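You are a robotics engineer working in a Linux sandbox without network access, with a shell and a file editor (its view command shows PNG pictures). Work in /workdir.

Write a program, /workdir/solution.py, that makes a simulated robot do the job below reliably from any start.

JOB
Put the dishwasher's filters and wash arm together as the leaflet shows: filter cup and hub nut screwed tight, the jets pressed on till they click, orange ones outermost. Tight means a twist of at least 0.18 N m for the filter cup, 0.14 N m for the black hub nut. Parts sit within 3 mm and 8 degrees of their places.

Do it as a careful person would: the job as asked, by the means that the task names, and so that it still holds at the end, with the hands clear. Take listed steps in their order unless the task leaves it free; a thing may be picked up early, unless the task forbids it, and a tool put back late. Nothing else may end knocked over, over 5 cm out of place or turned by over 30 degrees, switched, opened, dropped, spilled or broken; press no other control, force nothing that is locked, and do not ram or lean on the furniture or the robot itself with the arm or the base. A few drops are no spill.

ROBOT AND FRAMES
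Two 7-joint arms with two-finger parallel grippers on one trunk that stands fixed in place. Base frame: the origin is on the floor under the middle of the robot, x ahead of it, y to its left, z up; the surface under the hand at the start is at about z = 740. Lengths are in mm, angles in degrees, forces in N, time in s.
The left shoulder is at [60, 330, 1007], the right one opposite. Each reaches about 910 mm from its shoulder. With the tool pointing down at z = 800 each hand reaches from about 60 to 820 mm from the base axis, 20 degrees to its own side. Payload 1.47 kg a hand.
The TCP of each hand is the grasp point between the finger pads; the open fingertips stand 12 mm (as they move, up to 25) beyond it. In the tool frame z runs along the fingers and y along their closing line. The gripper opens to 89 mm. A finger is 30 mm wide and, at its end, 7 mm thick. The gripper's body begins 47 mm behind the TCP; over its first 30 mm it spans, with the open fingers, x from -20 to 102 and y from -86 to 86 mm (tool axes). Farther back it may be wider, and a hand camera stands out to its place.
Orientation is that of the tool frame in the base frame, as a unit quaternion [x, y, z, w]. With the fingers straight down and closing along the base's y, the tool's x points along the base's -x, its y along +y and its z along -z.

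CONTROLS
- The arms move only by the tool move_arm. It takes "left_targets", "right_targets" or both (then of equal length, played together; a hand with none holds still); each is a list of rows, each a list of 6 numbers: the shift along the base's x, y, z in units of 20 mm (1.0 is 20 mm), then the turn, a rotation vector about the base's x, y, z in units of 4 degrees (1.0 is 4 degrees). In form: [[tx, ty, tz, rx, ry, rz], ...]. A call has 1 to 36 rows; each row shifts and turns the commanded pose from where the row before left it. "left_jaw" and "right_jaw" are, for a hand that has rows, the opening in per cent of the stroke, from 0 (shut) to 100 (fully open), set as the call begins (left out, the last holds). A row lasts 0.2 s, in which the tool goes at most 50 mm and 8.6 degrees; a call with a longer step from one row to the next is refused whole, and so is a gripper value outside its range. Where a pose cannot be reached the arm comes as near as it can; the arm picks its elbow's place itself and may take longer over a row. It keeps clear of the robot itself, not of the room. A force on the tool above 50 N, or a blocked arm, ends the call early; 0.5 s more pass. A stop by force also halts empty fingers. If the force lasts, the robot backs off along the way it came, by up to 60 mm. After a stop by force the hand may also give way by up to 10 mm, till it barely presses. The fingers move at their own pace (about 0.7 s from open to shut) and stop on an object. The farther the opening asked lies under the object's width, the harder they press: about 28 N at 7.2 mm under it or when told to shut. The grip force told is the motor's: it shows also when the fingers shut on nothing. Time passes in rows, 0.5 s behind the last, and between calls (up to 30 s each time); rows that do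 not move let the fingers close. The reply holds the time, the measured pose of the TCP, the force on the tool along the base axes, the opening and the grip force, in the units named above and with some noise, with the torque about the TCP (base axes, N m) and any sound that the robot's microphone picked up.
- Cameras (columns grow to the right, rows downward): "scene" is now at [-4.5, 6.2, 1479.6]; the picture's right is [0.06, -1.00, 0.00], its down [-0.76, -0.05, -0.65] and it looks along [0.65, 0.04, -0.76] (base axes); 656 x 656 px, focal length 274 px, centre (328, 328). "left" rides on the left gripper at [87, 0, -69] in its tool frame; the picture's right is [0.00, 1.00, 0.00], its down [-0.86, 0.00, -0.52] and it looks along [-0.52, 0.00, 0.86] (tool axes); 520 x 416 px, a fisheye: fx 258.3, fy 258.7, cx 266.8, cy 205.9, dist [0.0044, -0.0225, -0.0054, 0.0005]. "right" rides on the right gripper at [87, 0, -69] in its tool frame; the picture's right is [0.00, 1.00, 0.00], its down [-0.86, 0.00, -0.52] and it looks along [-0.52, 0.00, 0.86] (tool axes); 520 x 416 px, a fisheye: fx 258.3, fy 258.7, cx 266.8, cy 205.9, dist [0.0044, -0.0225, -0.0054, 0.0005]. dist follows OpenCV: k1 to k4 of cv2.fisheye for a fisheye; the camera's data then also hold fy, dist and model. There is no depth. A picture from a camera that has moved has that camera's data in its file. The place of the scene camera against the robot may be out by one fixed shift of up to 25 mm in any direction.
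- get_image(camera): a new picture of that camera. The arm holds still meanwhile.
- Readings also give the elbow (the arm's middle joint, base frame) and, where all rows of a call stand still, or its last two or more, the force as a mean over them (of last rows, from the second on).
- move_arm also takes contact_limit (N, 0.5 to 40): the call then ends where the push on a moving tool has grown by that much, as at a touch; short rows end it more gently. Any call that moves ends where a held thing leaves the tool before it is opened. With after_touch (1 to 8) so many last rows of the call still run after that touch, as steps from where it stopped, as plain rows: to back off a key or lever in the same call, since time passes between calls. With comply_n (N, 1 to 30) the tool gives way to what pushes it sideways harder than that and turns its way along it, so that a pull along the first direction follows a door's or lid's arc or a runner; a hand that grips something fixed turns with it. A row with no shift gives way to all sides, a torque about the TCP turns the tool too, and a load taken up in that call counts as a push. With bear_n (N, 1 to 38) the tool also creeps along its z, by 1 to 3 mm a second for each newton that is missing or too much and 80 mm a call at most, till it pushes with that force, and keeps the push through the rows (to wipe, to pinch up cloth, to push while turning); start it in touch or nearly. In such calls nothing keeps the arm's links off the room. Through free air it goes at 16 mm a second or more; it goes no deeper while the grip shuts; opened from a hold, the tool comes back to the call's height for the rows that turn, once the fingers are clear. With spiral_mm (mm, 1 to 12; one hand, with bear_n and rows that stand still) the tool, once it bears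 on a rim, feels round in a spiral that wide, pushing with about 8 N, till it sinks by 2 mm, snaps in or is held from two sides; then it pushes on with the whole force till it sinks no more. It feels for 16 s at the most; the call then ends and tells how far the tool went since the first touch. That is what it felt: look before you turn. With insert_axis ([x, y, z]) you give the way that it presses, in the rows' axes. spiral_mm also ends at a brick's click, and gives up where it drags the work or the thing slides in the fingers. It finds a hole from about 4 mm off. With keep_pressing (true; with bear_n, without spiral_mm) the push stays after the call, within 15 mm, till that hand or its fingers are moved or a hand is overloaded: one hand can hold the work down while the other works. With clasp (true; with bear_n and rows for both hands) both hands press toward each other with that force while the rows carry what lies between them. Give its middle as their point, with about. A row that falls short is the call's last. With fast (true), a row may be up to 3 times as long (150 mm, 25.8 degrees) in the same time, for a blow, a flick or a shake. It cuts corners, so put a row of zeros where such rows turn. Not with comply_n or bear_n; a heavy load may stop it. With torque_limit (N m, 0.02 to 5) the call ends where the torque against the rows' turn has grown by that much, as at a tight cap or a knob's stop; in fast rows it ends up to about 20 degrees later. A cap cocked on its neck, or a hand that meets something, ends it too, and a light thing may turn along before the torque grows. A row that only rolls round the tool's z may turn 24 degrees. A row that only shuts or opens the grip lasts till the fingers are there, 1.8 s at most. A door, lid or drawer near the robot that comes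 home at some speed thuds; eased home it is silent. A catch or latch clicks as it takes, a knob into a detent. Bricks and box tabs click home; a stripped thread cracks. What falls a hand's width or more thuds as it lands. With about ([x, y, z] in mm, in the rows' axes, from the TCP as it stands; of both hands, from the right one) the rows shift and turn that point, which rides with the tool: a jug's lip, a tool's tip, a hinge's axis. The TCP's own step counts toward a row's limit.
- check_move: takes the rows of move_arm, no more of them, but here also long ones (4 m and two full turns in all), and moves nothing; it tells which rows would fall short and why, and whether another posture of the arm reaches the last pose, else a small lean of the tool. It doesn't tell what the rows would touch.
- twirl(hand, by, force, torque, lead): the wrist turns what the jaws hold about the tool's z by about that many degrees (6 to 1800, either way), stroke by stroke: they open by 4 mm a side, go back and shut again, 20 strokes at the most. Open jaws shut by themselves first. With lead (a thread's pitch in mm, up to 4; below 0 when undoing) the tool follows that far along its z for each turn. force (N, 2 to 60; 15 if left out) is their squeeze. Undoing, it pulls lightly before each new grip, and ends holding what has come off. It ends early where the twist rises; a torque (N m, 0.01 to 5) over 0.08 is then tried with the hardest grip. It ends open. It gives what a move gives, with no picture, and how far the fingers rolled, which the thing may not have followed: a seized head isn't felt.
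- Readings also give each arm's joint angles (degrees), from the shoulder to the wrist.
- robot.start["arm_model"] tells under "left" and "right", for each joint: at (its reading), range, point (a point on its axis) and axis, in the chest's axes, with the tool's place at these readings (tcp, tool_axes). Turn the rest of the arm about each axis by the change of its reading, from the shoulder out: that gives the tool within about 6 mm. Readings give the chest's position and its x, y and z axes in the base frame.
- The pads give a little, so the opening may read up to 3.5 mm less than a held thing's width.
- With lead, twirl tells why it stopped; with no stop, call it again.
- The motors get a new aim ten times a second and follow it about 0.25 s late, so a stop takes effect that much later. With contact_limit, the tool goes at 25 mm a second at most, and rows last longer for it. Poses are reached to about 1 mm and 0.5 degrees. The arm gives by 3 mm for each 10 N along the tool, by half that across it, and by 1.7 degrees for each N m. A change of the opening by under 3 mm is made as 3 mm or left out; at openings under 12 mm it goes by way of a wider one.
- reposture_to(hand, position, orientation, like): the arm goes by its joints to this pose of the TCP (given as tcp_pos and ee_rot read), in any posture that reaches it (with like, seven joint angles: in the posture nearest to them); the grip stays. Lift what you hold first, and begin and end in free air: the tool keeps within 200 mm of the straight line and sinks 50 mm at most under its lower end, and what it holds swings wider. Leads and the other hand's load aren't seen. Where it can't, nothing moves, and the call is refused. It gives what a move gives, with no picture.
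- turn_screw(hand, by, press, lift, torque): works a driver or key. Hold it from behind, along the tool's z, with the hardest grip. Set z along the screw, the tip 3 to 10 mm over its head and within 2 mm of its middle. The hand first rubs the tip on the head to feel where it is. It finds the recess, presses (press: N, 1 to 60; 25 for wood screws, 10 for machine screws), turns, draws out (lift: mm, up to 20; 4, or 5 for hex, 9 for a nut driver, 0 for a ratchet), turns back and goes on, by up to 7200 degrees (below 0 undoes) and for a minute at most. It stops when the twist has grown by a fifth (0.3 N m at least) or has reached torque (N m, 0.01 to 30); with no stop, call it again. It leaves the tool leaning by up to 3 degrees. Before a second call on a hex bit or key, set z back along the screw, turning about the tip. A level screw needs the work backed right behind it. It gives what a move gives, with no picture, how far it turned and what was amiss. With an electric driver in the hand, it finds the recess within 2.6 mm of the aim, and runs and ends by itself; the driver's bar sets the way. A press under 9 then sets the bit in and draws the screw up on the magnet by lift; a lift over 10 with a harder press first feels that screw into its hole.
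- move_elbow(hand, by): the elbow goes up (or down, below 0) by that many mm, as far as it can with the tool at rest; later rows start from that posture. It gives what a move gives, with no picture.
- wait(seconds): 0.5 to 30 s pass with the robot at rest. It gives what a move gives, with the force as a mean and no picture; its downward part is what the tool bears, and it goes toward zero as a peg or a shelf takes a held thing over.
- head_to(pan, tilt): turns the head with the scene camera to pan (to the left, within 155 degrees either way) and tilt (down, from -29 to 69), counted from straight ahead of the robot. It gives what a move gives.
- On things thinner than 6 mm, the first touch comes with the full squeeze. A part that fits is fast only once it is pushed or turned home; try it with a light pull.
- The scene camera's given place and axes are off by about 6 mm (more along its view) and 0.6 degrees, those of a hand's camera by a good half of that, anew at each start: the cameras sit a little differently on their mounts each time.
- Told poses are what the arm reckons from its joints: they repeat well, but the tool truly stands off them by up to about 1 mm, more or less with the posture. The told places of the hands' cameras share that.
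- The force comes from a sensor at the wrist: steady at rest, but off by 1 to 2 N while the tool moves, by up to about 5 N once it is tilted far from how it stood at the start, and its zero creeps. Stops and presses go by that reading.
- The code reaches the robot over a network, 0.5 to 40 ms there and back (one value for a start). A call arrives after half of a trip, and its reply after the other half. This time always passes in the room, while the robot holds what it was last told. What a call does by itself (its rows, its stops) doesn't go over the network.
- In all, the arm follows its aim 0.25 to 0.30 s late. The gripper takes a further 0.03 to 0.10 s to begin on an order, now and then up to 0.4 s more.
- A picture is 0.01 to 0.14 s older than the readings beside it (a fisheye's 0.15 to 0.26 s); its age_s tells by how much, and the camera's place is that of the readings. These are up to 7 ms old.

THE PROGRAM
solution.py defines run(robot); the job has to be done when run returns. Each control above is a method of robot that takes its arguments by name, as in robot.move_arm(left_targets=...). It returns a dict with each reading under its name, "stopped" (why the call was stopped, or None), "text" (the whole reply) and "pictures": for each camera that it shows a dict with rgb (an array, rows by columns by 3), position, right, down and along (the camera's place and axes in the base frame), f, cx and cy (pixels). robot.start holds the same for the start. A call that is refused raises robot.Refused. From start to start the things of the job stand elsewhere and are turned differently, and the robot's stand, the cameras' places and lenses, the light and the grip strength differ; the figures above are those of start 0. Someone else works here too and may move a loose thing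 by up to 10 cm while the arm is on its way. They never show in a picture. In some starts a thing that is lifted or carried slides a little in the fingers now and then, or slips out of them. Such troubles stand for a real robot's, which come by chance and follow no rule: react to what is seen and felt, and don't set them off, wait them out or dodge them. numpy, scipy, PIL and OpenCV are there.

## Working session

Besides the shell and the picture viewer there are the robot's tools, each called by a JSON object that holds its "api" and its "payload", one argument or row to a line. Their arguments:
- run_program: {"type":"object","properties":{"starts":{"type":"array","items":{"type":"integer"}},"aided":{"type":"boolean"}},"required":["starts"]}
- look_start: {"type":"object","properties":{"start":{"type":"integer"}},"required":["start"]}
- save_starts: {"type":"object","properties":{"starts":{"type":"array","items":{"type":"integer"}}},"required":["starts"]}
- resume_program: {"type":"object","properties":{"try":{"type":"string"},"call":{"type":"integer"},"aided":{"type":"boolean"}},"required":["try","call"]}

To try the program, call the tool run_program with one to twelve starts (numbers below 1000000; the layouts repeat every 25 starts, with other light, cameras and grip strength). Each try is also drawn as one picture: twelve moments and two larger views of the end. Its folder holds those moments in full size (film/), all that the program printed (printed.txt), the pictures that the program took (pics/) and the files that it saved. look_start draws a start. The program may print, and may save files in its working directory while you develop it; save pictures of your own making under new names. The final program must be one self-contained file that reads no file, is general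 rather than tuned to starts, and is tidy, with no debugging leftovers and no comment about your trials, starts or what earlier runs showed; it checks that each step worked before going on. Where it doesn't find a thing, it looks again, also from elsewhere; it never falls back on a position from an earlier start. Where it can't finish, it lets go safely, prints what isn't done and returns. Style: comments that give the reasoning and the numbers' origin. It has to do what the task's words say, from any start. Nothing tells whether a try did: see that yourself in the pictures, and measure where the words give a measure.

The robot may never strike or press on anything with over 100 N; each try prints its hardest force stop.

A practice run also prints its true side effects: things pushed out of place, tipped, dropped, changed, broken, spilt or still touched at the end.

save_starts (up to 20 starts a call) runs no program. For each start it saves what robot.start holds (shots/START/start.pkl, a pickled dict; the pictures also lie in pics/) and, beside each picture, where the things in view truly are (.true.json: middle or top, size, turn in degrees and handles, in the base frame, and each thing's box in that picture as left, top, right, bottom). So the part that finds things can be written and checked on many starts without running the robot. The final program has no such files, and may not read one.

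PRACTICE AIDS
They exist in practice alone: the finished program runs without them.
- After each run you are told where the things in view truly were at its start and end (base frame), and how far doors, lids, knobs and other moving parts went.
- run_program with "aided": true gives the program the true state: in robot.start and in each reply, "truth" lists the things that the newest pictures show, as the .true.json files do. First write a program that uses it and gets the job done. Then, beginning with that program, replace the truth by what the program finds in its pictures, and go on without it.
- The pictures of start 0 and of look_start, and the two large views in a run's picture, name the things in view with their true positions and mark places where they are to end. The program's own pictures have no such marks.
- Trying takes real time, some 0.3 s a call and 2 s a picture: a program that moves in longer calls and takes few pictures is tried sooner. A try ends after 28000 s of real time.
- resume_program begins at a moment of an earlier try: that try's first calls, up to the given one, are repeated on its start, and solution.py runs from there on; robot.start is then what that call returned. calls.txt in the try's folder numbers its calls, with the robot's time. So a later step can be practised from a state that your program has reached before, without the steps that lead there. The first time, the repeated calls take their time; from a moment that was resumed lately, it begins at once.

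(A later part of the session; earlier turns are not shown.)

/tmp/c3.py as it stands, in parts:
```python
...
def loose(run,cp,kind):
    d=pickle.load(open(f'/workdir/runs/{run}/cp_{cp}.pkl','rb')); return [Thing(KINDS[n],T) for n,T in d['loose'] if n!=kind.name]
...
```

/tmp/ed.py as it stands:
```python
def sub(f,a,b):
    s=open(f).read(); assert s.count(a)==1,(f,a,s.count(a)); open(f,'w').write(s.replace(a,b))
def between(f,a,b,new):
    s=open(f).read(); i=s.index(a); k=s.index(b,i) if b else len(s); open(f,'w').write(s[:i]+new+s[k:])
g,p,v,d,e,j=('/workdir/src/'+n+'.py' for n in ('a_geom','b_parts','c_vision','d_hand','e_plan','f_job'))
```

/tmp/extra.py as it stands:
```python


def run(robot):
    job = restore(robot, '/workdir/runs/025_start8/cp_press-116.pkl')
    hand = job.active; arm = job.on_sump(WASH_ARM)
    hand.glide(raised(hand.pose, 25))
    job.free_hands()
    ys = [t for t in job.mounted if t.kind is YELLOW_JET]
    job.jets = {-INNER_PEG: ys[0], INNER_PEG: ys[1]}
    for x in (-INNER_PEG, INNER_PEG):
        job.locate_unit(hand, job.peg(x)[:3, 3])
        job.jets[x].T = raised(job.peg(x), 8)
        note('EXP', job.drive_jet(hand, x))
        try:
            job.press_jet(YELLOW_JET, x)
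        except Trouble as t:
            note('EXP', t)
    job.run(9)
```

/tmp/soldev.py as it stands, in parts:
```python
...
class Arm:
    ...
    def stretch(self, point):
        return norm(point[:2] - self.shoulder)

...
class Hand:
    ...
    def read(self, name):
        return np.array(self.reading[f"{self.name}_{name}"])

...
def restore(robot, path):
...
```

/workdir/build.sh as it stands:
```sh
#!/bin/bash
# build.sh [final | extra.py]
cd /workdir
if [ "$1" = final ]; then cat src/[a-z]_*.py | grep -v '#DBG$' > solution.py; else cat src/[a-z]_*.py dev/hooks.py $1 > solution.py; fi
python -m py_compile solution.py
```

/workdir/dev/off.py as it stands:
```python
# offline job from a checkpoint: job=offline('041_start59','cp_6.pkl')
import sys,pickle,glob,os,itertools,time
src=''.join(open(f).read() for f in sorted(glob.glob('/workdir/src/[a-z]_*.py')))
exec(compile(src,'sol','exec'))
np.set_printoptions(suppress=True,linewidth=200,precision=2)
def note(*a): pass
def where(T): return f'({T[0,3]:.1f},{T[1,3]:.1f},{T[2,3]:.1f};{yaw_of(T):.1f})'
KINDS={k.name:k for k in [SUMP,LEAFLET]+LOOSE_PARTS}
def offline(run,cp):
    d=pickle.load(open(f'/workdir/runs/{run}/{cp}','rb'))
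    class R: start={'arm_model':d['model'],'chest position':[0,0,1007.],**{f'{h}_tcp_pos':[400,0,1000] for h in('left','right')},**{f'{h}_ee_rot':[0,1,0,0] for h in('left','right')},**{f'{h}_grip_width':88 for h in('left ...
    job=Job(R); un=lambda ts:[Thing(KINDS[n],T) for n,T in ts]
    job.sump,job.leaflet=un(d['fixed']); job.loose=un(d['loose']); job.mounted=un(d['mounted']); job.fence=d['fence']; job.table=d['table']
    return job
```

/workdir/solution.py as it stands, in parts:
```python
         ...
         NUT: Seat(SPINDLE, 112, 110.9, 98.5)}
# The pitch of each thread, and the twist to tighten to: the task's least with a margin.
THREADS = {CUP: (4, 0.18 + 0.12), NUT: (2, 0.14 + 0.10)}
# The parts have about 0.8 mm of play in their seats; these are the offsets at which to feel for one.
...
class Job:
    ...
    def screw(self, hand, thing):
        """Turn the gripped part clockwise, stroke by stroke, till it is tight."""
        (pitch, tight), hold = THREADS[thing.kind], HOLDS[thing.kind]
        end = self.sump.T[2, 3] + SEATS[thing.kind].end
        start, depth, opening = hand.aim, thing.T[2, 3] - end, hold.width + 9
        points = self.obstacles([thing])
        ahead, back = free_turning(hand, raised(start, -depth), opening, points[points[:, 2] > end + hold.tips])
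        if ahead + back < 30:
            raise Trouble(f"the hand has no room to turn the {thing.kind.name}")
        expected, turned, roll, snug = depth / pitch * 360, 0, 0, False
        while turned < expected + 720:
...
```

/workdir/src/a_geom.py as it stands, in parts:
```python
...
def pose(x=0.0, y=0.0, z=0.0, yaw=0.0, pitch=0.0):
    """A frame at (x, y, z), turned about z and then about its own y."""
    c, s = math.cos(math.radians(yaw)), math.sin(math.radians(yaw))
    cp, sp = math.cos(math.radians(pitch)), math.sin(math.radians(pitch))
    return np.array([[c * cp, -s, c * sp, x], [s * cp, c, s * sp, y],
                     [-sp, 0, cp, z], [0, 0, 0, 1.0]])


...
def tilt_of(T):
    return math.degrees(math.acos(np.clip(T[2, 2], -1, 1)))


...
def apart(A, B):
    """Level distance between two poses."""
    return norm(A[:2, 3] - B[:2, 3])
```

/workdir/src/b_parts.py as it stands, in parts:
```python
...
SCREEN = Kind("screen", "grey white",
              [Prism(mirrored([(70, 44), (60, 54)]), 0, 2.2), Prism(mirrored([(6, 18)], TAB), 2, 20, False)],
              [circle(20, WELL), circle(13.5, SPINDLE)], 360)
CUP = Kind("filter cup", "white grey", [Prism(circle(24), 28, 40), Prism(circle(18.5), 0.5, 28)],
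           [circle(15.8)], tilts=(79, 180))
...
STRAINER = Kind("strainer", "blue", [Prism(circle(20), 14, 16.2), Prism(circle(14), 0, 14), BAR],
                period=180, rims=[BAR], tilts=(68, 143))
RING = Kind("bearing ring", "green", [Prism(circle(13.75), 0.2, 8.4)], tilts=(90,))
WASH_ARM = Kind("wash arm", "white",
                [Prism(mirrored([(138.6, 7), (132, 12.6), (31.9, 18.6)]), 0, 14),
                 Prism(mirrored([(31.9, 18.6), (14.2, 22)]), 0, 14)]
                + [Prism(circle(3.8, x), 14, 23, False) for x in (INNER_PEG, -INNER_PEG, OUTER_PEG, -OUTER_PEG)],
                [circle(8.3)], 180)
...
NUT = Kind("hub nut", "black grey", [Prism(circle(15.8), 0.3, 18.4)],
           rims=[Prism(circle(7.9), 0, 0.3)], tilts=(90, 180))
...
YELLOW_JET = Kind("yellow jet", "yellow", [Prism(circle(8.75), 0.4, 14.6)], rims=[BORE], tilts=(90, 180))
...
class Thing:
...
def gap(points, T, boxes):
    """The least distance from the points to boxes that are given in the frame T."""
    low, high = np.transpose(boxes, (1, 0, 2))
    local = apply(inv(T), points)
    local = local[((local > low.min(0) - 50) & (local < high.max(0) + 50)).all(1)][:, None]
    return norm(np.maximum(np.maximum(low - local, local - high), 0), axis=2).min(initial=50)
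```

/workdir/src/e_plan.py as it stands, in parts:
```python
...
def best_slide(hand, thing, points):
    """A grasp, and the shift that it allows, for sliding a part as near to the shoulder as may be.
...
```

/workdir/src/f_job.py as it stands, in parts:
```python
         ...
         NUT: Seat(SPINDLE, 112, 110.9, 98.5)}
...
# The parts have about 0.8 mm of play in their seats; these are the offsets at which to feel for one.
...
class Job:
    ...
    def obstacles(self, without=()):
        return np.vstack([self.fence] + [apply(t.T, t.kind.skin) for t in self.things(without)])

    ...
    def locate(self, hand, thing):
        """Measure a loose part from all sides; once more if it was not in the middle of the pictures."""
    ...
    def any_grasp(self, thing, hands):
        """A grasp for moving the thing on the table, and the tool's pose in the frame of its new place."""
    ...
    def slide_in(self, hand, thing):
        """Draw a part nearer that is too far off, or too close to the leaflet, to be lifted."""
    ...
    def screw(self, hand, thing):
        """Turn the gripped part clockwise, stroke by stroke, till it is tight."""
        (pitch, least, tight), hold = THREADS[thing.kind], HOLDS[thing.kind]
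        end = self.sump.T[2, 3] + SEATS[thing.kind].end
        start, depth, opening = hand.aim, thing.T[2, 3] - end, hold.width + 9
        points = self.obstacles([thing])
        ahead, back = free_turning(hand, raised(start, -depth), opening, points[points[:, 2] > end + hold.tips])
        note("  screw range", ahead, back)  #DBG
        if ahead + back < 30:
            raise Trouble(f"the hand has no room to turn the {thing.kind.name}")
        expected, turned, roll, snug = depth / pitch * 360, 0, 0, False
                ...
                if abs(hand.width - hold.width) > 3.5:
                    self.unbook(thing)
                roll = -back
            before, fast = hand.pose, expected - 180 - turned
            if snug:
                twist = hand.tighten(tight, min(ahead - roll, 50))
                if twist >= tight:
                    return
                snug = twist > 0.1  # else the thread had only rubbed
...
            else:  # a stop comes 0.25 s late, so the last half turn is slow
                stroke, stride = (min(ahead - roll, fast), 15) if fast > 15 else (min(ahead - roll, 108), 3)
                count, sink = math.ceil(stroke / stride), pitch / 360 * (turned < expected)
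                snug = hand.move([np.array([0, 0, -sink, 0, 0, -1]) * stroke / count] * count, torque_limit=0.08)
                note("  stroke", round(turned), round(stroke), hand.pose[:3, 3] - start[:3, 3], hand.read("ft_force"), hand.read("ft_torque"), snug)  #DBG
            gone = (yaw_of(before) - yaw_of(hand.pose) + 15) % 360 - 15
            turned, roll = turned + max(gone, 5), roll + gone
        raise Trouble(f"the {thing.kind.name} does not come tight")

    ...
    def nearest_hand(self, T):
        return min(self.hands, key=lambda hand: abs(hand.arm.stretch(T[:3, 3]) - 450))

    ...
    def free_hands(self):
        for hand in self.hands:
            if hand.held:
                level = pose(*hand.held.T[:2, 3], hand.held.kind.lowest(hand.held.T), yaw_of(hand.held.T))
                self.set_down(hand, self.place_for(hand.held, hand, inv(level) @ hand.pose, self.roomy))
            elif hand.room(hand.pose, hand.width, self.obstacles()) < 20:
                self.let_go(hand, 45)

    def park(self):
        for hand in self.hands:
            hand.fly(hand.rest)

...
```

{"api": "resume_program", "payload": {
  "try": "041_start62",
  "call": 243,
  "aided": true
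}}

```text
start 62: the program ran to its end; ended at 430 s after 89 calls; force stops 0; side effects: none; picture: runs/044_start62/film.png
truly, at the start (base frame, mm): dishwasher sump middle [441.0, 73.0, 796.0], turned 49.0 degrees; steel filter screen middle [390.0, 340.0, 750.0], turned -165.0 degrees; blue strainer middle [594.0, 200.0, 754.0], turned -107.0 degrees; green bearing ring middle [709.0, 162.0, 744.0], turned 128.0 degrees; white wash arm middle [665.0, -324.0, 751.0], turned 74.0 degrees; filter cup middle [569.0, 451.0, 760.0], turned 89.0 degrees; black hub nut middle [666.0, -57.0, 749.0], turned 106.0 degrees; yellow jet middle [618.0, 111.0, 747.0], turned -42.0 degrees; yellow jet middle [699.0, 0.0, 747.0], turned -159.0 degrees; orange jet middle [553.0, -145.0, 747.0], turned 5.0 degrees; orange jet middle [482.0, -108.0, 747.0], turned -85.0 degrees
truly, at the end (base frame, mm): dishwasher sump middle [444.0, 70.0, 796.0], turned 41.0 degrees; steel filter screen middle [434.0, 62.0, 790.0], turned 40.0 degrees; blue strainer middle [594.0, 200.0, 754.0], turned -107.0 degrees; green bearing ring middle [709.0, 162.0, 744.0], turned 128.0 degrees; white wash arm middle [665.0, -324.0, 751.0], turned 74.0 degrees; filter cup middle [407.0, 38.0, 774.0], turned -64.0 degrees; black hub nut middle [666.0, -57.0, 749.0], turned 106.0 degrees; yellow jet middle [618.0, 111.0, 747.0], turned -42.0 degrees; yellow jet middle [699.0, 0.0, 747.0], turned -159.0 degrees; orange jet middle [553.0, -145.0, 747.0], turned 5.0 degrees; orange jet middle [482.0, -108.0, 747.0], turned -85.0 degrees
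lag  -1.1 z 805.5 F  11.6 T [0.07, 0.23, 0.7] w 46.8 cup (-55.0, 774.0) sump 49.0 
on       hand    75.9 lag  -1.3 z 805.5 F  11.3 T [0.09, 0.2, 0.65] w 47.1 cup (-55.0, 774.0) sump 49.0 
on       hand    75.2 lag  -1.1 z 805.2 F  12.5 T [0.04, 0.14, 0.75] w 47.1 cup (-55.0, 774.0) sump 49.0 
ease     hand    75.0 lag   0.2 z 805.2 F   3.9 T [0.31, 0.5, -0.02] w 47.1 cup (-55.0, 774.0) sump 49.0 
open     hand    75.2 lag   0.0 z 805.1 F   0.2 T [0.07, 0.02, 0.0] w 60.3 cup (-55.0, 774.0) sump 49.0 
t: 417.1
left_tcp_pos: [406.8, 35.9, 805.5]
left_ee_rot: [-0.605, 0.797, -0.001, 0.001]
left_ft_force: [-0.2, 0.0, 0.0]
left_mean force: [0.15, 0.0, 0.08]
left_ft_torque: [0.02, -0.03, 0.0]
left_grip_width: 69.6
left_grip_force: 0.1
left_joint angles: [39.2, 12.1, 1.1, 131.6, -0.6, 36.0, -64.9]
left_elbow: [147.0, 258.0, 1282.1]
right_tcp_pos: [309.8, -369.9, 1060.1]
right_ee_rot: [0.293, 0.956, -0.001, 0.002]
right_ft_force: [0.2, 0.2, 0.3]
right_mean force: [0.1, 0.37, 0.35]
right_ft_torque: [-0.03, 0.02, -0.01]
right_grip_width: 88.8
right_grip_force: 0.1
right_joint angles: [-5.8, -45.1, -2.0, 138.7, -1.6, 86.2, -153.0]
right_elbow: [-109.8, -315.0, 1251.1]
chest position: [0.2, -0.1, 1006.9]
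chest axes: [[1.0, 0.0, 0.0], [0.0, 1.0, 0.0], [0.0, 0.0, 1.0]]
head pan, tilt: [1.3, 54.2]
fingers rolled: 1.0
strokes: 2
stopped: the twist at the wrist rose to the torque asked for
twirl    hand    74.4 lag   0.0 z 805.5 F   0.0 T [0.02, -0.03, 0.0] w 69.6 cup (-61.0, 774.0) sump 44.0 
t: 429.8
left_tcp_pos: [406.8, 36.2, 805.4]
left_ee_rot: [-0.584, 0.812, -0.001, 0.001]
left_ft_force: [-0.1, 0.0, 0.4]
left_mean force: [0.37, -0.07, 0.17]
left_ft_torque: [0.01, -0.01, 0.0]
left_grip_width: 69.6
left_grip_force: 0.1
left_joint angles: [38.2, 12.2, 2.0, 131.6, -0.8, 36.2, -67.6]
left_elbow: [148.0, 259.0, 1281.9]
right_tcp_pos: [309.8, -369.9, 1060.1]
right_ee_rot: [0.293, 0.956, -0.001, 0.002]
right_ft_force: [0.1, 0.4, 0.4]
right_mean force: [0.11, 0.44, 0.43]
right_ft_torque: [-0.06, 0.01, -0.02]
right_grip_width: 88.8
right_grip_force: 0.0
right_joint angles: [-5.8, -45.1, -2.0, 138.7, -1.6, 86.2, -153.0]
right_elbow: [-109.8, -315.0, 1251.1]
chest position: [0.2, -0.1, 1006.9]
chest axes: [[1.0, 0.0, 0.0], [0.0, 1.0, 0.0], [0.0, 0.0, 1.0]]
head pan, tilt: [1.3, 54.2]
fingers rolled: 0.0
strokes: 2
stopped: the twist at the wrist rose to the torque asked for
twirl    hand    71.4 lag   0.0 z 805.4 F   0.4 T [0.01, -0.01, 0.0] w 69.6 cup (-64.0, 774.0) sump 41.0
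```

```bash
cd /workdir; ./build.sh final; cat $(ls -d runs/* | tail -1)/printed.txt | cut -c1-400
```

```text
{'name': 'filter cup', 'centre': [409.0, 36.0, 774.0], 'size': [48.0, 48.0, 40.0], 'yaw': -54.0, 'tilt': 0, 'foot_top_z': [754.0, 794.0]}
free     hand    69.9 lag   0.0 z 840.4 F  -0.4 T [0.02, 0.07, 0.0] w 60.0 cup (-54.0, 774.0) sump 49.0 
down     hand    69.9 lag   0.0 z 809.8 F   0.0 T [0.03, 0.01, 0.0] w 60.0 cup (-54.0, 774.0) sump 49.0 
grip     hand    69.9 lag   0.0 z 809.6 F   0.2 T [-0.2, -0.44, 0.08] w 47.7 cup (-54.0, 774.0) sump 49.0 
bear     hand    70.1 lag  -0.2 z 809.0 F  10.2 T [0.12, 0.31, 0.07] w 47.7 cup (-54.0, 774.0) sump 49.0 
undo     hand    70.1 lag   0.2 z 808.9 F  10.7 T [0.09, 0.25, 0.04] w 47.7 cup (-54.0, 774.0) sump 49.0 
undo     hand    70.2 lag   0.5 z 808.8 F  12.9 T [0.11, 0.17, -0.16] w 47.7 cup (-54.0, 774.0) sump 49.0 
undo     hand    70.4 lag   0.7 z 808.7 F  12.9 T [0.09, 0.15, -0.18] w 47.7 cup (-54.0, 774.0) sump 49.0 
undo     hand    71.0 lag   0.5 z 808.6 F  14.2 T [0.06, -0.01, -0.23] w 47.7 cup (-54.0, 774.0) sump 49.0 
undo     hand    71.0 lag   0.9 z 808.6 F  14.1 T [0.05, -0.02, -0.17] w 47.7 cup (-54.0, 774.0) sump 49.0 
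undo     hand    71.6 lag   0.7 z 808.5 F  12.8 T [0.05, 0.06, -0.28] w 47.7 cup (-54.0, 774.0) sump 49.0 
undo     hand    72.2 lag   0.5 z 808.3 F  11.1 T [0.12, 0.11, -0.2] w 47.7 cup (-54.0, 774.0) sump 49.0 
undo     hand    72.5 lag   0.6 z 808.3 F  14.7 T [0.1, 0.04, -0.23] w 47.7 cup (-54.0, 774.0) sump 49.0 
undo     hand    73.2 lag   0.3 z 808.1 F  14.3 T [0.08, 0.06, -0.21] w 47.7 cup (-54.0, 774.0) sump 49.0 
undo     hand    73.2 lag   0.7 z 808.1 F  15.1 T [0.17, 0.11, -0.17] w 47.7 cup (-54.0, 774.0) sump 49.0 
undo20   hand    93.5 lag   0.4 z 806.3 F   9.5 T [0.03, -0.02, -0.02] w 46.5 cup (-41.0, 774.0) sump 49.0 
on       hand    92.1 lag  -0.2 z 806.2 F  14.2 T [0.05, -0.03, 0.03] w 46.5 cup (-42.0, 774.0) sump 49.0 
on       hand    89.8 lag   0.0 z 806.2 F  11.9 T [0.05, 0.01, 0.03] w 46.5 cup (-45.0, 774.0) sump 49.0 
on       hand    87.9 lag  -0.0 z 806.1 F  15.2 T [0.01, -0.2, 0.0] w 46.5 cup (-47.0, 774.0) sump 49.0 
on       hand    85.9 lag   0.0 z 806.1 F  11.8 T [0.01, -0.23, 0.0] w 46.5 cup (-49.0, 774.0) sump 49.0 
on       hand    83.7 lag   0.2 z 806.0 F  14.6 T [0.07, 0.02, 0.03] w 46.5 cup (-51.0, 774.0) sump 49.0 
on       hand    82.2 lag  -0.3 z 806.0 F  15.7 T [0.06, 0.03, 0.06] w 46.5 cup (-52.0, 774.0) sump 49.0 
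on       hand    80.5 lag  -0.6 z 805.8 F  12.1 T [-0.2, -0.02, 0.19] w 46.5 cup (-54.0, 774.0) sump 49.0 
on       hand    79.1 lag  -1.2 z 805.9 F  15.1 T [0.14, 0.32, 0.58] w 46.5 cup (-55.0, 774.0) sump 49.0 
on       hand    77.3 lag  -1.4 z 805.7 F  14.7 T [0.32, 0.44, 0.72] w 46.8 cup (-55.0, 774.0) sump 49.0 
on       hand    76.4 lag  -1.1 z 805.5 F  11.6 T [0.07, 0.23, 0.7] w 46.8 cup (-55.0, 774.0) sump 49.0 
on       hand    75.9 lag  -1.3 z 805.5 F  11.3 T [0.09, 0.2, 0.65] w 47.1 cup (-55.0, 774.0) sump 49.0 
on       hand    75.2 lag  -1.1 z 805.2 F  12.5 T [0.04, 0.14, 0.75] w 47.1 cup (-55.0, 774.0) sump 49.0 
ease     hand    75.0 lag   0.2 z 805.2 F   3.9 T [0.31, 0.5, -0.02] w 47.1 cup (-55.0, 774.0) sump 49.0 
open     hand    75.2 lag   0.0 z 805.1 F   0.2 T [0.07, 0.02, 0.0] w 60.3 cup (-55.0, 774.0) sump 49.0 
t: 417.1
left_tcp_pos: [406.8, 35.9, 805.5]
left_ee_rot: [-0.605, 0.797, -0.001, 0.001]
left_ft_force: [-0.2, 0.0, 0.0]
left_mean force: [0.15, 0.0, 0.08]
left_ft_torque: [0.02, -0.03, 0.0]
left_grip_width: 69.6
left_grip_force: 0.1
left_joint angles: [39.2, 12.1, 1.1, 131.6, -0.6, 36.0, -64.9]
left_elbow: [147.0, 258.0, 1282.1]
right_tcp_pos: [309.8, -369.9, 1060.1]
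right_ee_rot: [0.293, 0.956, -0.001, 0.002]
right_ft_force: [0.2, 0.2, 0.3]
right_mean force: [0.1, 0.37, 0.35]
right_ft_torque: [-0.03, 0.02, -0.01]
right_grip_width: 88.8
right_grip_force: 0.1
right_joint angles: [-5.8, -45.1, -2.0, 138.7, -1.6, 86.2, -153.0]
right_elbow: [-109.8, -315.0, 1251.1]
chest position: [0.2, -0.1, 1006.9]
chest axes: [[1.0, 0.0, 0.0], [0.0, 1.0, 0.0], [0.0, 0.0, 1.0]]
head pan, tilt: [1.3, 54.2]
fingers rolled: 1.0
strokes: 2
stopped: the twist at the wrist rose to the torque asked for
twirl    hand    74.4 lag   0.0 z 805.5 F   0.0 T [0.02, -0.03, 0.0] w 69.6 cup (-61.0, 774.0) sump 44.0 
t: 429.8
left_tcp_pos: [406.8, 36.2, 805.4]
left_ee_rot: [-0.584, 0.812, -0.001, 0.001]
left_ft_force: [-0.1, 0.0, 0.4]
left_mean force: [0.37, -0.07, 0.17]
left_ft_torque: [0.01, -0.01, 0.0]
left_grip_width: 69.6
left_grip_force: 0.1
left_joint angles: [38.2, 12.2, 2.0, 131.6, -0.8, 36.2, -67.6]
left_elbow: [148.0, 259.0, 1281.9]
right_tcp_pos: [309.8, -369.9, 1060.1]
right_ee_rot: [0.293, 0.956, -0.001, 0.002]
right_ft_force: [0.1, 0.4, 0.4]
right_mean force: [0.11, 0.44, 0.43]
right_ft_torque: [-0.06, 0.01, -0.02]
right_grip_width: 88.8
right_grip_force: 0.0
right_joint angles: [-5.8, -45.1, -2.0, 138.7, -1.6, 86.2, -153.0]
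right_elbow: [-109.8, -315.0, 1251.1]
chest position: [0.2, -0.1, 1006.9]
chest axes: [[1.0, 0.0, 0.0], [0.0, 1.0, 0.0], [0.0, 0.0, 1.0]]
head pan, tilt: [1.3, 54.2]
fingers rolled: 0.0
strokes: 2
stopped: the twist at the wrist rose to the torque asked for
twirl    hand    71.4 lag   0.0 z 805.4 F   0.4 T [0.01, -0.01, 0.0] w 69.6 cup (-64.0, 774.0) sump 41.0 
```

```bash
cd /workdir; cat > /tmp/e2.py <<'E'
exec(open('/tmp/ed.py').read())
sub(j,'''# The pitch of each thread, and the twist to tighten to: the task's least with a margin.
THREADS = {CUP: (4, 0.18 + 0.12), NUT: (2, 0.14 + 0.10)}''','''# The pitch of each thread, the least twist that the task asks for, and the twist aimed at:
# while the fingers grip, single readings scatter by 0.1 N m on the nut and by more on the cup.
THREADS = {CUP: (4, 0.18, 0.36), NUT: (2, 0.14, 0.24)}''')
sub(j,'''(pitch, tight), hold = THREADS''','''(pitch, least, tight), hold = THREADS''')
sub(j,'''                snug = twist > 0.1  # else the thread had only rubbed
''','''                snug = twist > 0.1  # else the thread had only rubbed
                tight = max(least + 0.05, tight - 0.02 * snug)  # a weak grip slips before it gets there
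''')
E
python /tmp/e2.py; grep -n -A48 "CHECKPOINT 9" runs/041_start53/log.txt | cut -c1-200; grep -A22 "CHECKPOINT 10" runs/041_start55/log.txt | cut -c1-200
```

```text
142:1073.2 CHECKPOINT 9
143-1073.2 fetch yellow jet left turn 180
144-1085.1   measure screen 3 0.99 (581.8,-4.0,780.3;-47.6) change [-0.34 -0.09 -0.11 -0.   -0.    0.11]
145-1085.1   sump (582.3,-3.6,740.3;-47.6) spindle [592.39 -14.72 740.31] screen [-0.05 -0.56 40.03  0.    0.    0.06]
146-1085.1   arm 0.88 (592.7,-15.6,822.6;-47.7) [ 0.41 -0.72 -0.02  0.    0.   -0.04]
147-1100.5   locate yellow jet (671.3,114.7,740.0;6.4) tilt 0.00 moved 0.54
148-1108.3   measure yellow jet 1 0.97 (670.8,114.9,740.0;-53.5)
149-1110.3   taken yellow jet width 18.00 off [ 0.07 -0.    0.24]
150-1120.4   carried 14 top 895.14
151-1121.4   inhand yellow jet 0.69 slid 0.86 [ 0.21  0.38 -0.56 -1.21 -0.27  0.02]
152-1121.4   base wash arm 0.93
153-1122.6 CHECKPOINT press62
154-1130.9   rock 3 [-0.2 -0.6  2.8]
155-1139.0   proud 0.62 [ 0.5 -0.9  9.4] off [-1.48  0.66 -0.49]
156-1149.6   rock 3 [ 0.6 -2.4  3.3]
157-1156.5   proud 1.14 [ 0.7 -1.6  9.4] off [-0.18  0.48 -1.13]
158-1165.4   rock 2 [ 0.  -1.2  2.6]
159-1172.3   proud 3.29 [ 0.1 -0.9  9.3] off [-1.59  0.56 -3.17]
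160-1184.0   rock 4 [-0.8 -0.4  3.8]
161-1190.9   proud 1.12 [-0.4 -0.5  9.7] off [-0.74  0.32 -1.06]
162-1198.9   rock 2 [-0.7 -0.4  2.6]
163-1205.8   proud 3.12 [-0.5 -0.8 10.1] off [-1.03  0.43 -3.04]
164-1209.5 TROUBLE the yellow jet does not find its peg
165-1219.4   carried 10 top 895.16
166-1241.7   measure screen 3 1.00 (581.8,-5.3,780.4;-47.7) change [-0.47 -1.63  0.08  0.   -0.   -0.03]
167-1241.7   sump (582.0,-5.0,740.4;-47.7) spindle [592.08 -16.11 740.37] screen [ 0.08 -0.3  40.03  0.    0.    0.06]
168-1241.7   arm 0.92 (592.1,-15.7,823.6;-49.5) [-0.3   1.31  1.03  0.    0.   -1.68]
169-1241.7 fetch yellow jet right turn 0
170-1252.8   measure screen 3 0.99 (581.8,-4.6,780.3;-47.6) change [-0.17  0.36 -0.11 -0.   -0.    0.08]
171-1252.8   sump (582.0,-4.4,740.2;-47.7) spindle [592.12 -15.52 740.23] screen [ 0.02 -0.3  40.02  0.    0.    0.05]
172-1252.8   arm 0.98 (592.1,-15.3,823.3;-49.5) [-0.06 -0.16 -0.24 -0.    0.   -0.01]
173-1265.9   locate yellow jet (510.0,-176.8,740.1;-73.9) tilt 0.00 moved 0.64
174-1275.3   measure yellow jet 1 0.97 (510.2,-177.1,740.1;-73.9)
175-1277.3   taken yellow jet width 18.00 off [ 0.4  -0.    0.26]
176-1289.3   carried 20 top 895.16
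177-1290.3   inhand yellow jet 0.86 slid 1.47 [-0.89 -0.21  1.04 -0.65 -0.23 -0.06]
178-1290.3   base wash arm 0.94
179-1291.6 CHECKPOINT press62
180-1302.6   rock 5 [ 0.5 -0.9  2.9]
181-1310.7   proud -1.06 [ 1.5 -1.  10.2] off [-0.95 -0.79  0.98]
182-1331.4   measure screen 3 1.00 (581.9,-4.8,780.1;-47.6) change [-0.09 -0.36 -0.17  0.    0.    0.04]
183-1331.4   sump (582.0,-4.6,740.1;-47.7) spindle [592.05 -15.66 740.05] screen [ 0.15 -0.17 40.    0.    0.    0.04]
184-1331.4   arm 0.98 (592.6,-16.0,823.1;-50.1) [ 0.6  -0.57  0.04  0.    0.   -0.65]
185-1351.8   rock 8 [ 0.7 -1.3  3.4]
186-1368.0 HEARD snap
187-1383.2   measure screen 3 0.99 (581.7,-4.7,780.3;-47.7) change [-0.24 -0.16  0.2  -0.   -0.    0.03]
188-1383.2   sump (581.9,-4.4,740.3;-47.7) spindle [591.97 -15.49 740.27] screen [ 0.13 -0.33 39.98  0.    0.    0.02]
189-1383.2   arm 0.98 (592.0,-15.3,823.3;-50.1) [-0.59  0.47  0.    0.    0.   -0.01]
190-1383.2   CHECK yellow jet [ 0.16  0.06 -0.54  0.2  -0.2   0.11] 0.99
1111.0 CHECKPOINT 10
1111.0 fetch orange jet right turn 0
1123.9   measure screen 3 1.00 (422.6,59.4,780.3;162.6) change [-0.3   1.01 -0.69  0.   -0.   -0.08]
1123.9   sump (422.3,59.1,740.3;162.6) spindle [407.95  63.54 740.27] screen [-0.19 -0.37 40.02  0.   -0.    0.02]
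1123.9   arm 0.85 (408.9,63.0,823.3;163.6) [ 0.59 -0.51  0.84  0.    0.    0.13]
1135.2   locate orange jet (568.0,-361.1,740.0;10.7) tilt 0.00 moved 0.84
1141.4   measure orange jet 1 1.00 (567.9,-360.6,740.0;130.7)
1143.4   taken orange jet width 21.70 off [0.55 0.   0.27]
1157.2   carried 26 top 895.14
1158.2   inhand orange jet 0.68 slid 1.64 [ 0.63 -0.42  1.13 -1.06  1.16  0.04]
1158.2   base wash arm 0.76
1159.4 CHECKPOINT press-116
1170.4   rock 5 [ 1.1 -0.1  4.2]
1177.2   proud 0.94 [ 0.9 -0.3  9.5] off [ 0.88 -0.13 -1.02]
1189.1   rock 4 [ 0.3 -0.5  2.8]
1197.1   proud 0.72 [ 0.9 -0.2 10. ] off [-1.58  0.64 -0.58]
1212.5   rock 6 [ 3.8 -1.9  3.7]
1219.3   proud 0.37 [ 2.3 -0.9  9.9] off [ 2.79 -0.2  -0.61]
1227.3 HEARD snap
1248.4   measure screen 3 0.98 (422.8,59.7,781.1;162.8) change [ 0.56  0.63  0.82 -0.   -0.    0.16]
1248.4   sump (422.7,59.3,741.1;162.8) spindle [408.4   63.74 741.11] screen [ 0.03 -0.39 39.98 -0.    0.   -0.05]
1248.4   arm 0.94 (408.6,63.6,823.7;164.3) [-0.78  0.4  -0.41  0.    0.    0.42]
1248.4   CHECK orange jet [ 0.04  0.1  -0.61  0.74 -0.01 -0.07] 0.97
```

```bash
cd /workdir; cat > /tmp/t2.py <<'E'
exec(open('/workdir/dev/off.py').read())
rng=np.random.default_rng(1)
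job=offline('041_start59','cp_6.pkl')
stock=list(job.loose)
for kind in [SCREEN,CUP,STRAINER,RING,WASH_ARM,NUT,YELLOW_JET]:
    res=collections.Counter(); worst=0; bad=[]
    while sum(res.values())<10:
        T=pose(rng.uniform(760,875),rng.uniform(-450,500),740,rng.uniform(-180,180))
        job.loose=[t for t in stock if t.kind is not kind]
        if gap(job.obstacles(),T,kind.boxes)<2: continue
        th=Thing(kind,T); job.loose.append(th); n=0
        try:
            while job.any_grasp(th,job.hands)[0].cost==math.inf and n<5:
                t=time.time(); g,s=best_slide(job.nearest_hand(th.T),th,job.obstacles([th])); worst=max(worst,time.time()-t); th.T=s@th.T; n+=1
            res[n]+=1
        except Trouble: res['no']+=1; bad.append((where(T),n,round(job.nearest_hand(T).arm.stretch(T[:3,3]))))
    print(kind.name,dict(res),round(worst,1),bad)
E
timeout 550 python /tmp/t2.py
```

```text
screen {0: 6, 1: 4} 1.3 []
filter cup {1: 6, 0: 4} 5.8 []
strainer {0: 7, 1: 3} 4.8 []
bearing ring {1: 9, 0: 1} 6.2 []
wash arm {0: 8, 1: 2} 6.1 []
hub nut {0: 10} 0 []
yellow jet {0: 6, 1: 4} 3.5 []
```

```bash
cd /workdir; cat > dev/xslide.py <<'E'
def run(robot):
    job = restore(robot, '/workdir/runs/041_start53/cp_1.pkl')
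    for kind in (STRAINER, CUP, SCREEN, RING, YELLOW_JET, NUT):
        thing = max((t for t in job.loose if t.kind is kind), key=lambda t: t.T[0, 3])
        hand = min(job.hands, key=lambda h: h.arm.stretch(thing.middle))
        try:
            job.free_hands(); job.locate(hand, thing); before = thing.T
            job.slide_in(hand, thing); print(kind.name, 'slid', round(apart(before, thing.T)), 'tilt', round(tilt_of(thing.T)))
        except Trouble as trouble:
            print(kind.name, 'TROUBLE', trouble)
    job.free_hands(); job.park()
E
./build.sh dev/xslide.py; grep "CHECKPOINT 1$" runs/041_start53/log.txt; t=$(grep "CHECKPOINT 1$" runs/041_start53/log.txt | awk '{print $1}'); awk -v t=$t '$2>=t-1 && $2<=t+3' runs/041_start53/calls.txt
```

```text
 163.8 CHECKPOINT 1
123 162.8 s reposture_to
124 163.8 s wait
125 163.8 s get_image
```

{"api": "resume_program", "payload": {
  "try": "041_start53",
  "call": 125
}}

```text
start 53: the program ran to its end; ended at 456 s after 175 calls; force stops 0; side effects: none; picture: runs/045_start53/film.png
truly, at the start (base frame, mm): dishwasher sump middle [713.0, -43.0, 796.0], turned -78.0 degrees; steel filter screen middle [595.0, 235.0, 750.0], turned 110.0 degrees; blue strainer middle [706.0, 478.0, 754.0], turned -127.0 degrees; green bearing ring middle [525.0, 118.0, 744.0], turned -4.0 degrees; white wash arm middle [849.0, -327.0, 751.0], turned -50.0 degrees; filter cup middle [586.0, 429.0, 760.0], turned -157.0 degrees; black hub nut middle [596.0, -157.0, 749.0], turned 170.0 degrees; yellow jet middle [551.0, -358.0, 747.0], turned 136.0 degrees; yellow jet middle [672.0, 115.0, 747.0], turned -54.0 degrees; orange jet middle [417.0, -62.0, 747.0], turned -123.0 degrees; orange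 jet middle [504.0, -223.0, 747.0], turned 56.0 degrees
truly, at the end (base frame, mm): dishwasher sump middle [713.0, -43.0, 796.0], turned -78.0 degrees; steel filter screen middle [458.0, 257.0, 750.0], turned 110.0 degrees; blue strainer middle [566.0, 496.0, 755.0], turned -127.0 degrees; green bearing ring middle [384.0, 129.0, 744.0], turned -3.0 degrees; white wash arm middle [849.0, -327.0, 751.0], turned -50.0 degrees; filter cup middle [449.0, 402.0, 760.0], turned -157.0 degrees; black hub nut middle [456.0, -152.0, 749.0], turned 170.0 degrees; yellow jet middle [551.0, -358.0, 747.0], turned 136.0 degrees; yellow jet middle [540.0, 162.0, 747.0], turned -53.0 degrees; orange jet middle [417.0, -62.0, 747.0], turned -123.0 degrees; orange jet middle [504.0, -223.0, 747.0], turned 56.0 degrees
strainer slid 142 tilt 0
filter cup slid 139 tilt 0
screen slid 139 tilt 0
bearing ring slid 141 tilt 0
yellow jet slid 140 tilt 0
hub nut slid 140 tilt 0
```

```bash
cd /workdir; ./build.sh final; cut -c1-200 $(ls -d runs/* | tail -1)/log.txt
```

```text
 174.7   locate strainer (705.6,478.2,739.9;-126.8) tilt 0.00 moved 0.16
 174.7 slide strainer left Hold(x=0, tips=8, top=16.2, width=40) (705.6,478.2,739.9;-126.8) by [-138.94   17.23] leans 25.00
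 211.1   locate strainer (565.2,495.7,739.9;53.4) tilt 0.00 moved 0.72
 222.0   locate filter cup (585.0,428.6,739.9;-12.6) tilt 0.00 moved 0.15
 222.0 slide filter cup left Hold(x=0, tips=31.5, top=40, width=47) (585.0,428.6,739.9;-12.6) by [-137.6   -25.84] leans 35.00
 260.3   locate filter cup (448.9,402.3,740.0;-4.7) tilt 0.00 moved 0.74
 272.8   locate screen (594.8,234.7,740.3;109.7) tilt 0.00 moved 0.23
 272.8 slide screen left Hold(x=53.3, tips=4.5, top=20, width=36) (594.8,234.7,740.3;109.7) by [-138.11   22.92] leans 25.00
 302.8   locate screen (457.5,256.3,740.4;109.8) tilt 0.00 moved 0.57
 314.8   locate bearing ring (524.4,118.1,740.1;-14.3) tilt 0.00 moved 0.49
 314.8 slide bearing ring left Hold(x=0, tips=1.5, top=8.4, width=27.5) (524.4,118.1,740.1;-14.3) by [-139.56   11.07] leans 35.00
 351.6   locate bearing ring (383.9,128.9,740.5;-18.5) tilt 0.00 moved 0.40
 363.3   locate yellow jet (671.3,114.9,740.0;-1.9) tilt 0.00 moved 0.70
 363.3 slide yellow jet left Hold(x=0, tips=4, top=14.6, width=17.8) (671.3,114.9,740.0;-1.9) by [-132.06   46.47] leans 45.00
 402.1   locate yellow jet (540.1,162.4,740.1;-3.9) tilt 0.00 moved 0.24
 416.1   locate hub nut (595.5,-158.0,740.1;4.8) tilt 0.00 moved 0.17
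 416.1 slide hub nut right Hold(x=0, tips=3.5, top=18.5, width=31.8) (595.5,-158.0,740.1;4.8) by [-139.9     5.36] leans 45.00
 454.4   locate hub nut (455.5,-153.1,739.8;2.6) tilt 0.00 moved 0.63
```

```bash
cd /workdir; ./build.sh final; cp -r src bak/src_046; md5sum solution.py; awk 'length>120{print FILENAME": "FNR}' solution.py; grep -n "DBG\|note(\|open(\|pickle\|truth\|checkpoint\|trace" solution.py | grep -v is_open; python - <<'E'
import ast,builtins
t=ast.parse(open('/workdir/solution.py').read())
defs=[n.name for n in ast.walk(t) if isinstance(n,(ast.FunctionDef,ast.ClassDef))]+[x.id for n in t.body if isinstance(n,ast.Assign) for tg in n.targets for x in ast.walk(tg) if isinstance(x,ast.Name)]
used={n.id for n in ast.walk(t) if isinstance(n,ast.Name) and isinstance(n.ctx,ast.Load)}|{n.attr for n in ast.walk(t) if isinstance(n,ast.Attribute)}
print('unused',[d for d in defs if d not in used and not d.startswith('__')])
E
```

```text
8419564362577637582aeed71667ba8e  solution.py
unused []
```

{"api": "run_program", "payload": {
  "starts": [72,84,70,73,76,79]
}}

```text
start 72: the program ran to its end; ended at 1902 s after 1359 calls; force stops 0; side effects: none; picture: runs/046_start72/film.png
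truly, at the start (base frame, mm): dishwasher sump middle [626.0, -8.0, 796.0], turned -94.0 degrees; steel filter screen middle [444.0, -51.0, 750.0], turned 158.0 degrees; blue strainer middle [438.0, 323.0, 754.0], turned 174.0 degrees; green bearing ring middle [742.0, 24.0, 744.0], turned 146.0 degrees; white wash arm middle [716.0, -358.0, 751.0], turned -86.0 degrees; filter cup middle [576.0, 233.0, 760.0], turned 124.0 degrees; black hub nut middle [478.0, -261.0, 749.0], turned -122.0 degrees; yellow jet middle [565.0, 129.0, 747.0], turned -130.0 degrees; yellow jet middle [411.0, -203.0, 747.0], turned 122.0 degrees; orange jet middle [740.0, -72.0, 747.0], turned -55.0 degrees; orange jet middle [579.0, -229.0, 747.0], turned 101.0 degrees
truly, at the end (base frame, mm): dishwasher sump middle [645.0, -104.0, 796.0], turned 118.0 degrees; steel filter screen middle [650.0, -114.0, 790.0], turned 118.0 degrees; blue strainer middle [667.0, -148.0, 794.0], turned -62.0 degrees; white wash arm middle [643.0, -102.0, 834.0], turned -60.0 degrees; filter cup middle [668.0, -147.0, 774.0], turned -111.0 degrees; black hub nut middle [643.0, -101.0, 848.0], turned 91.0 degrees; yellow jet middle [612.0, -48.0, 844.0], turned 171.0 degrees; yellow jet middle [675.0, -155.0, 844.0], turned -7.0 degrees; orange jet middle [740.0, -72.0, 747.0], turned -55.0 degrees; orange jet middle [579.0, -229.0, 747.0], turned 101.0 degrees
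Trying again: the strainer is no longer in the fingers.
Trying again: the orange jet cannot be taken where it is.
Trying again: the orange jet cannot be taken where it is.
Trying again: the orange jet cannot be taken where it is.
Trying again: the orange jet cannot be taken where it is.
Trying again: the orange jet cannot be taken where it is.
Trying again: the orange jet cannot be taken where it is.
Trying again: the orange jet cannot be taken where it is.
Trying again: the orange jet cannot be taken where it is.
Giving up, as it went wrong too often. Still to do: press on the first orange jet, press on the second orange jet, turn the wash arm along the sump.

start 84: the program ran to its end; ended at 1654 s after 1276 calls; force stops 0; side effects: none; picture: runs/046_start84/film.png
truly, at the start (base frame, mm): dishwasher sump middle [742.0, 103.0, 796.0], turned -31.0 degrees; steel filter screen middle [754.0, 354.0, 750.0], turned 157.0 degrees; blue strainer middle [479.0, 304.0, 754.0], turned 161.0 degrees; green bearing ring middle [567.0, 357.0, 744.0], turned 76.0 degrees; white wash arm middle [682.0, -202.0, 751.0], turned 80.0 degrees; filter cup middle [502.0, 160.0, 760.0], turned 77.0 degrees; black hub nut middle [568.0, 87.0, 749.0], turned 16.0 degrees; yellow jet middle [567.0, 34.0, 747.0], turned 50.0 degrees; yellow jet middle [588.0, -73.0, 747.0], turned -121.0 degrees; orange jet middle [778.0, -166.0, 747.0], turned 32.0 degrees; orange jet middle [489.0, -98.0, 747.0], turned 177.0 degrees
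truly, at the end (base frame, mm): dishwasher sump middle [671.0, 178.0, 796.0], turned -89.0 degrees; steel filter screen middle [671.0, 189.0, 790.0], turned -89.0 degrees; blue strainer middle [670.0, 225.0, 794.0], turned -89.0 degrees; white wash arm middle [671.0, 174.0, 834.0], turned 90.0 degrees; filter cup middle [670.0, 226.0, 774.0], turned -95.0 degrees; black hub nut middle [671.0, 174.0, 848.0], turned -122.0 degrees; yellow jet middle [671.0, 112.0, 844.0], turned 114.0 degrees; yellow jet middle [670.0, 236.0, 844.0], turned -126.0 degrees; orange jet middle [670.0, 290.0, 844.0], turned -152.0 degrees; orange jet middle [671.0, 58.0, 845.0], turned -121.0 degrees
Trying again: the yellow jet is no longer in the fingers.
The unit is put together.

start 70: the program ran to its end; ended at 2605 s after 1888 calls; force stops 0; side effects: none; picture: runs/046_start70/film.png
truly, at the start (base frame, mm): dishwasher sump middle [697.0, 155.0, 796.0], turned 168.0 degrees; steel filter screen middle [464.0, 26.0, 750.0], turned -91.0 degrees; blue strainer middle [414.0, 427.0, 754.0], turned 165.0 degrees; green bearing ring middle [709.0, 340.0, 744.0], turned -94.0 degrees; white wash arm middle [745.0, -225.0, 751.0], turned -89.0 degrees; filter cup middle [488.0, 351.0, 760.0], turned -80.0 degrees; black hub nut middle [700.0, -8.0, 749.0], turned 122.0 degrees; yellow jet middle [733.0, 283.0, 747.0], turned 87.0 degrees; yellow jet middle [552.0, -216.0, 747.0], turned 180.0 degrees; orange jet middle [513.0, 221.0, 747.0], turned -2.0 degrees; orange jet middle [655.0, 47.0, 747.0], turned 25.0 degrees
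truly, at the end (base frame, mm): dishwasher sump middle [629.0, 156.0, 796.0], turned 18.0 degrees; steel filter screen middle [618.0, 153.0, 790.0], turned 17.0 degrees; blue strainer middle [583.0, 141.0, 794.0], turned -164.0 degrees; white wash arm middle [632.0, 157.0, 834.0], turned 18.0 degrees; filter cup middle [583.0, 141.0, 774.0], turned 132.0 degrees; black hub nut middle [632.0, 157.0, 848.0], turned -69.0 degrees; yellow jet middle [573.0, 138.0, 844.0], turned 33.0 degrees; orange jet middle [513.0, 221.0, 747.0], turned -2.0 degrees; orange jet middle [655.0, 47.0, 747.0], turned 25.0 degrees
Trying again: the yellow jet does not sit in its place.
Trying again: the yellow jet is not where it was.
Trying again: the yellow jet is not where it was.
Trying again: the yellow jet is not where it was.
Trying again: the yellow jet is not where it was.
Trying again: the yellow jet is not where it was.
Trying again: the yellow jet is not where it was.
Trying again: the yellow jet is not where it was.
Giving up, as it went wrong too often. Still to do: press on the second yellow jet, press on the first orange jet, press on the second orange jet, turn the wash arm along the sump.

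start 73: the program ran to its end; ended at 1407 s after 1055 calls; force stops 0; side effects: none; picture: runs/046_start73/film.png
truly, at the start (base frame, mm): dishwasher sump middle [577.0, -31.0, 796.0], turned -5.0 degrees; steel filter screen middle [462.0, 226.0, 750.0], turned 57.0 degrees; blue strainer middle [616.0, 107.0, 754.0], turned -72.0 degrees; green bearing ring middle [721.0, 41.0, 744.0], turned 34.0 degrees; white wash arm middle [714.0, -233.0, 751.0], turned -91.0 degrees; filter cup middle [688.0, 318.0, 760.0], turned 22.0 degrees; black hub nut middle [613.0, -143.0, 749.0], turned 158.0 degrees; yellow jet middle [342.0, -122.0, 747.0], turned -68.0 degrees; yellow jet middle [510.0, -151.0, 747.0], turned 73.0 degrees; orange jet middle [434.0, 92.0, 747.0], turned -32.0 degrees; orange jet middle [477.0, -347.0, 747.0], turned 68.0 degrees
truly, at the end (base frame, mm): dishwasher sump middle [562.0, -29.0, 796.0], turned -6.0 degrees; steel filter screen middle [550.0, -27.0, 790.0], turned -6.0 degrees; blue strainer middle [514.0, -24.0, 794.0], turned 175.0 degrees; white wash arm middle [566.0, -29.0, 834.0], turned 174.0 degrees; filter cup middle [514.0, -24.0, 774.0], turned -31.0 degrees; black hub nut middle [566.0, -29.0, 848.0], turned -109.0 degrees; yellow jet middle [504.0, -23.0, 844.0], turned -179.0 degrees; yellow jet middle [628.0, -35.0, 844.0], turned -15.0 degrees; orange jet middle [451.0, -18.0, 845.0], turned -105.0 degrees; orange jet middle [682.0, -40.0, 845.0], turned -129.0 degrees
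The unit is put together.

start 76: the program ran to its end; ended at 1443 s after 1093 calls; force stops 0; side effects: none; picture: runs/046_start76/film.png
truly, at the start (base frame, mm): dishwasher sump middle [656.0, 77.0, 796.0], turned 16.0 degrees; steel filter screen middle [568.0, 389.0, 750.0], turned 138.0 degrees; blue strainer middle [745.0, 298.0, 754.0], turned -147.0 degrees; green bearing ring middle [709.0, 397.0, 744.0], turned 89.0 degrees; white wash arm middle [704.0, -190.0, 751.0], turned -95.0 degrees; filter cup middle [673.0, 520.0, 760.0], turned -100.0 degrees; black hub nut middle [437.0, -195.0, 749.0], turned -50.0 degrees; yellow jet middle [432.0, 153.0, 747.0], turned 89.0 degrees; yellow jet middle [620.0, 223.0, 747.0], turned -97.0 degrees; orange jet middle [493.0, 242.0, 747.0], turned -74.0 degrees; orange jet middle [510.0, -43.0, 747.0], turned 88.0 degrees
truly, at the end (base frame, mm): dishwasher sump middle [632.0, 102.0, 796.0], turned 45.0 degrees; steel filter screen middle [624.0, 94.0, 790.0], turned 45.0 degrees; blue strainer middle [598.0, 68.0, 794.0], turned -134.0 degrees; white wash arm middle [635.0, 104.0, 834.0], turned -134.0 degrees; filter cup middle [598.0, 67.0, 774.0], turned -139.0 degrees; black hub nut middle [634.0, 104.0, 848.0], turned 157.0 degrees; yellow jet middle [678.0, 149.0, 845.0], turned -124.0 degrees; yellow jet middle [592.0, 60.0, 844.0], turned -176.0 degrees; orange jet middle [715.0, 188.0, 845.0], turned -53.0 degrees; orange jet middle [554.0, 21.0, 844.0], turned -91.0 degrees
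The unit is put together.

start 79: the program ran to its end; ended at 1567 s after 1178 calls; force stops 0; side effects: none; picture: runs/046_start79/film.png
truly, at the start (base frame, mm): dishwasher sump middle [580.0, 18.0, 796.0], turned 105.0 degrees; steel filter screen middle [721.0, 312.0, 750.0], turned 94.0 degrees; blue strainer middle [484.0, 431.0, 754.0], turned -26.0 degrees; green bearing ring middle [752.0, 101.0, 744.0], turned -91.0 degrees; white wash arm middle [820.0, -283.0, 751.0], turned 105.0 degrees; filter cup middle [694.0, 479.0, 760.0], turned 60.0 degrees; black hub nut middle [613.0, -245.0, 749.0], turned 134.0 degrees; yellow jet middle [621.0, 208.0, 747.0], turned 60.0 degrees; yellow jet middle [719.0, -209.0, 747.0], turned -32.0 degrees; orange jet middle [696.0, 137.0, 747.0], turned 77.0 degrees; orange jet middle [489.0, -153.0, 747.0], turned 98.0 degrees
truly, at the end (base frame, mm): dishwasher sump middle [580.0, 18.0, 796.0], turned 106.0 degrees; steel filter screen middle [583.0, 7.0, 790.0], turned 105.0 degrees; blue strainer middle [593.0, -29.0, 794.0], turned -75.0 degrees; white wash arm middle [579.0, 22.0, 834.0], turned -74.0 degrees; filter cup middle [593.0, -28.0, 774.0], turned 102.0 degrees; black hub nut middle [579.0, 22.0, 848.0], turned 161.0 degrees; yellow jet middle [562.0, 82.0, 844.0], turned 149.0 degrees; yellow jet middle [596.0, -37.0, 845.0], turned 169.0 degrees; orange jet middle [611.0, -89.0, 844.0], turned 85.0 degrees; orange jet middle [547.0, 134.0, 845.0], turned 109.0 degrees
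Trying again: the bearing ring has been moved.
The unit is put together.
```

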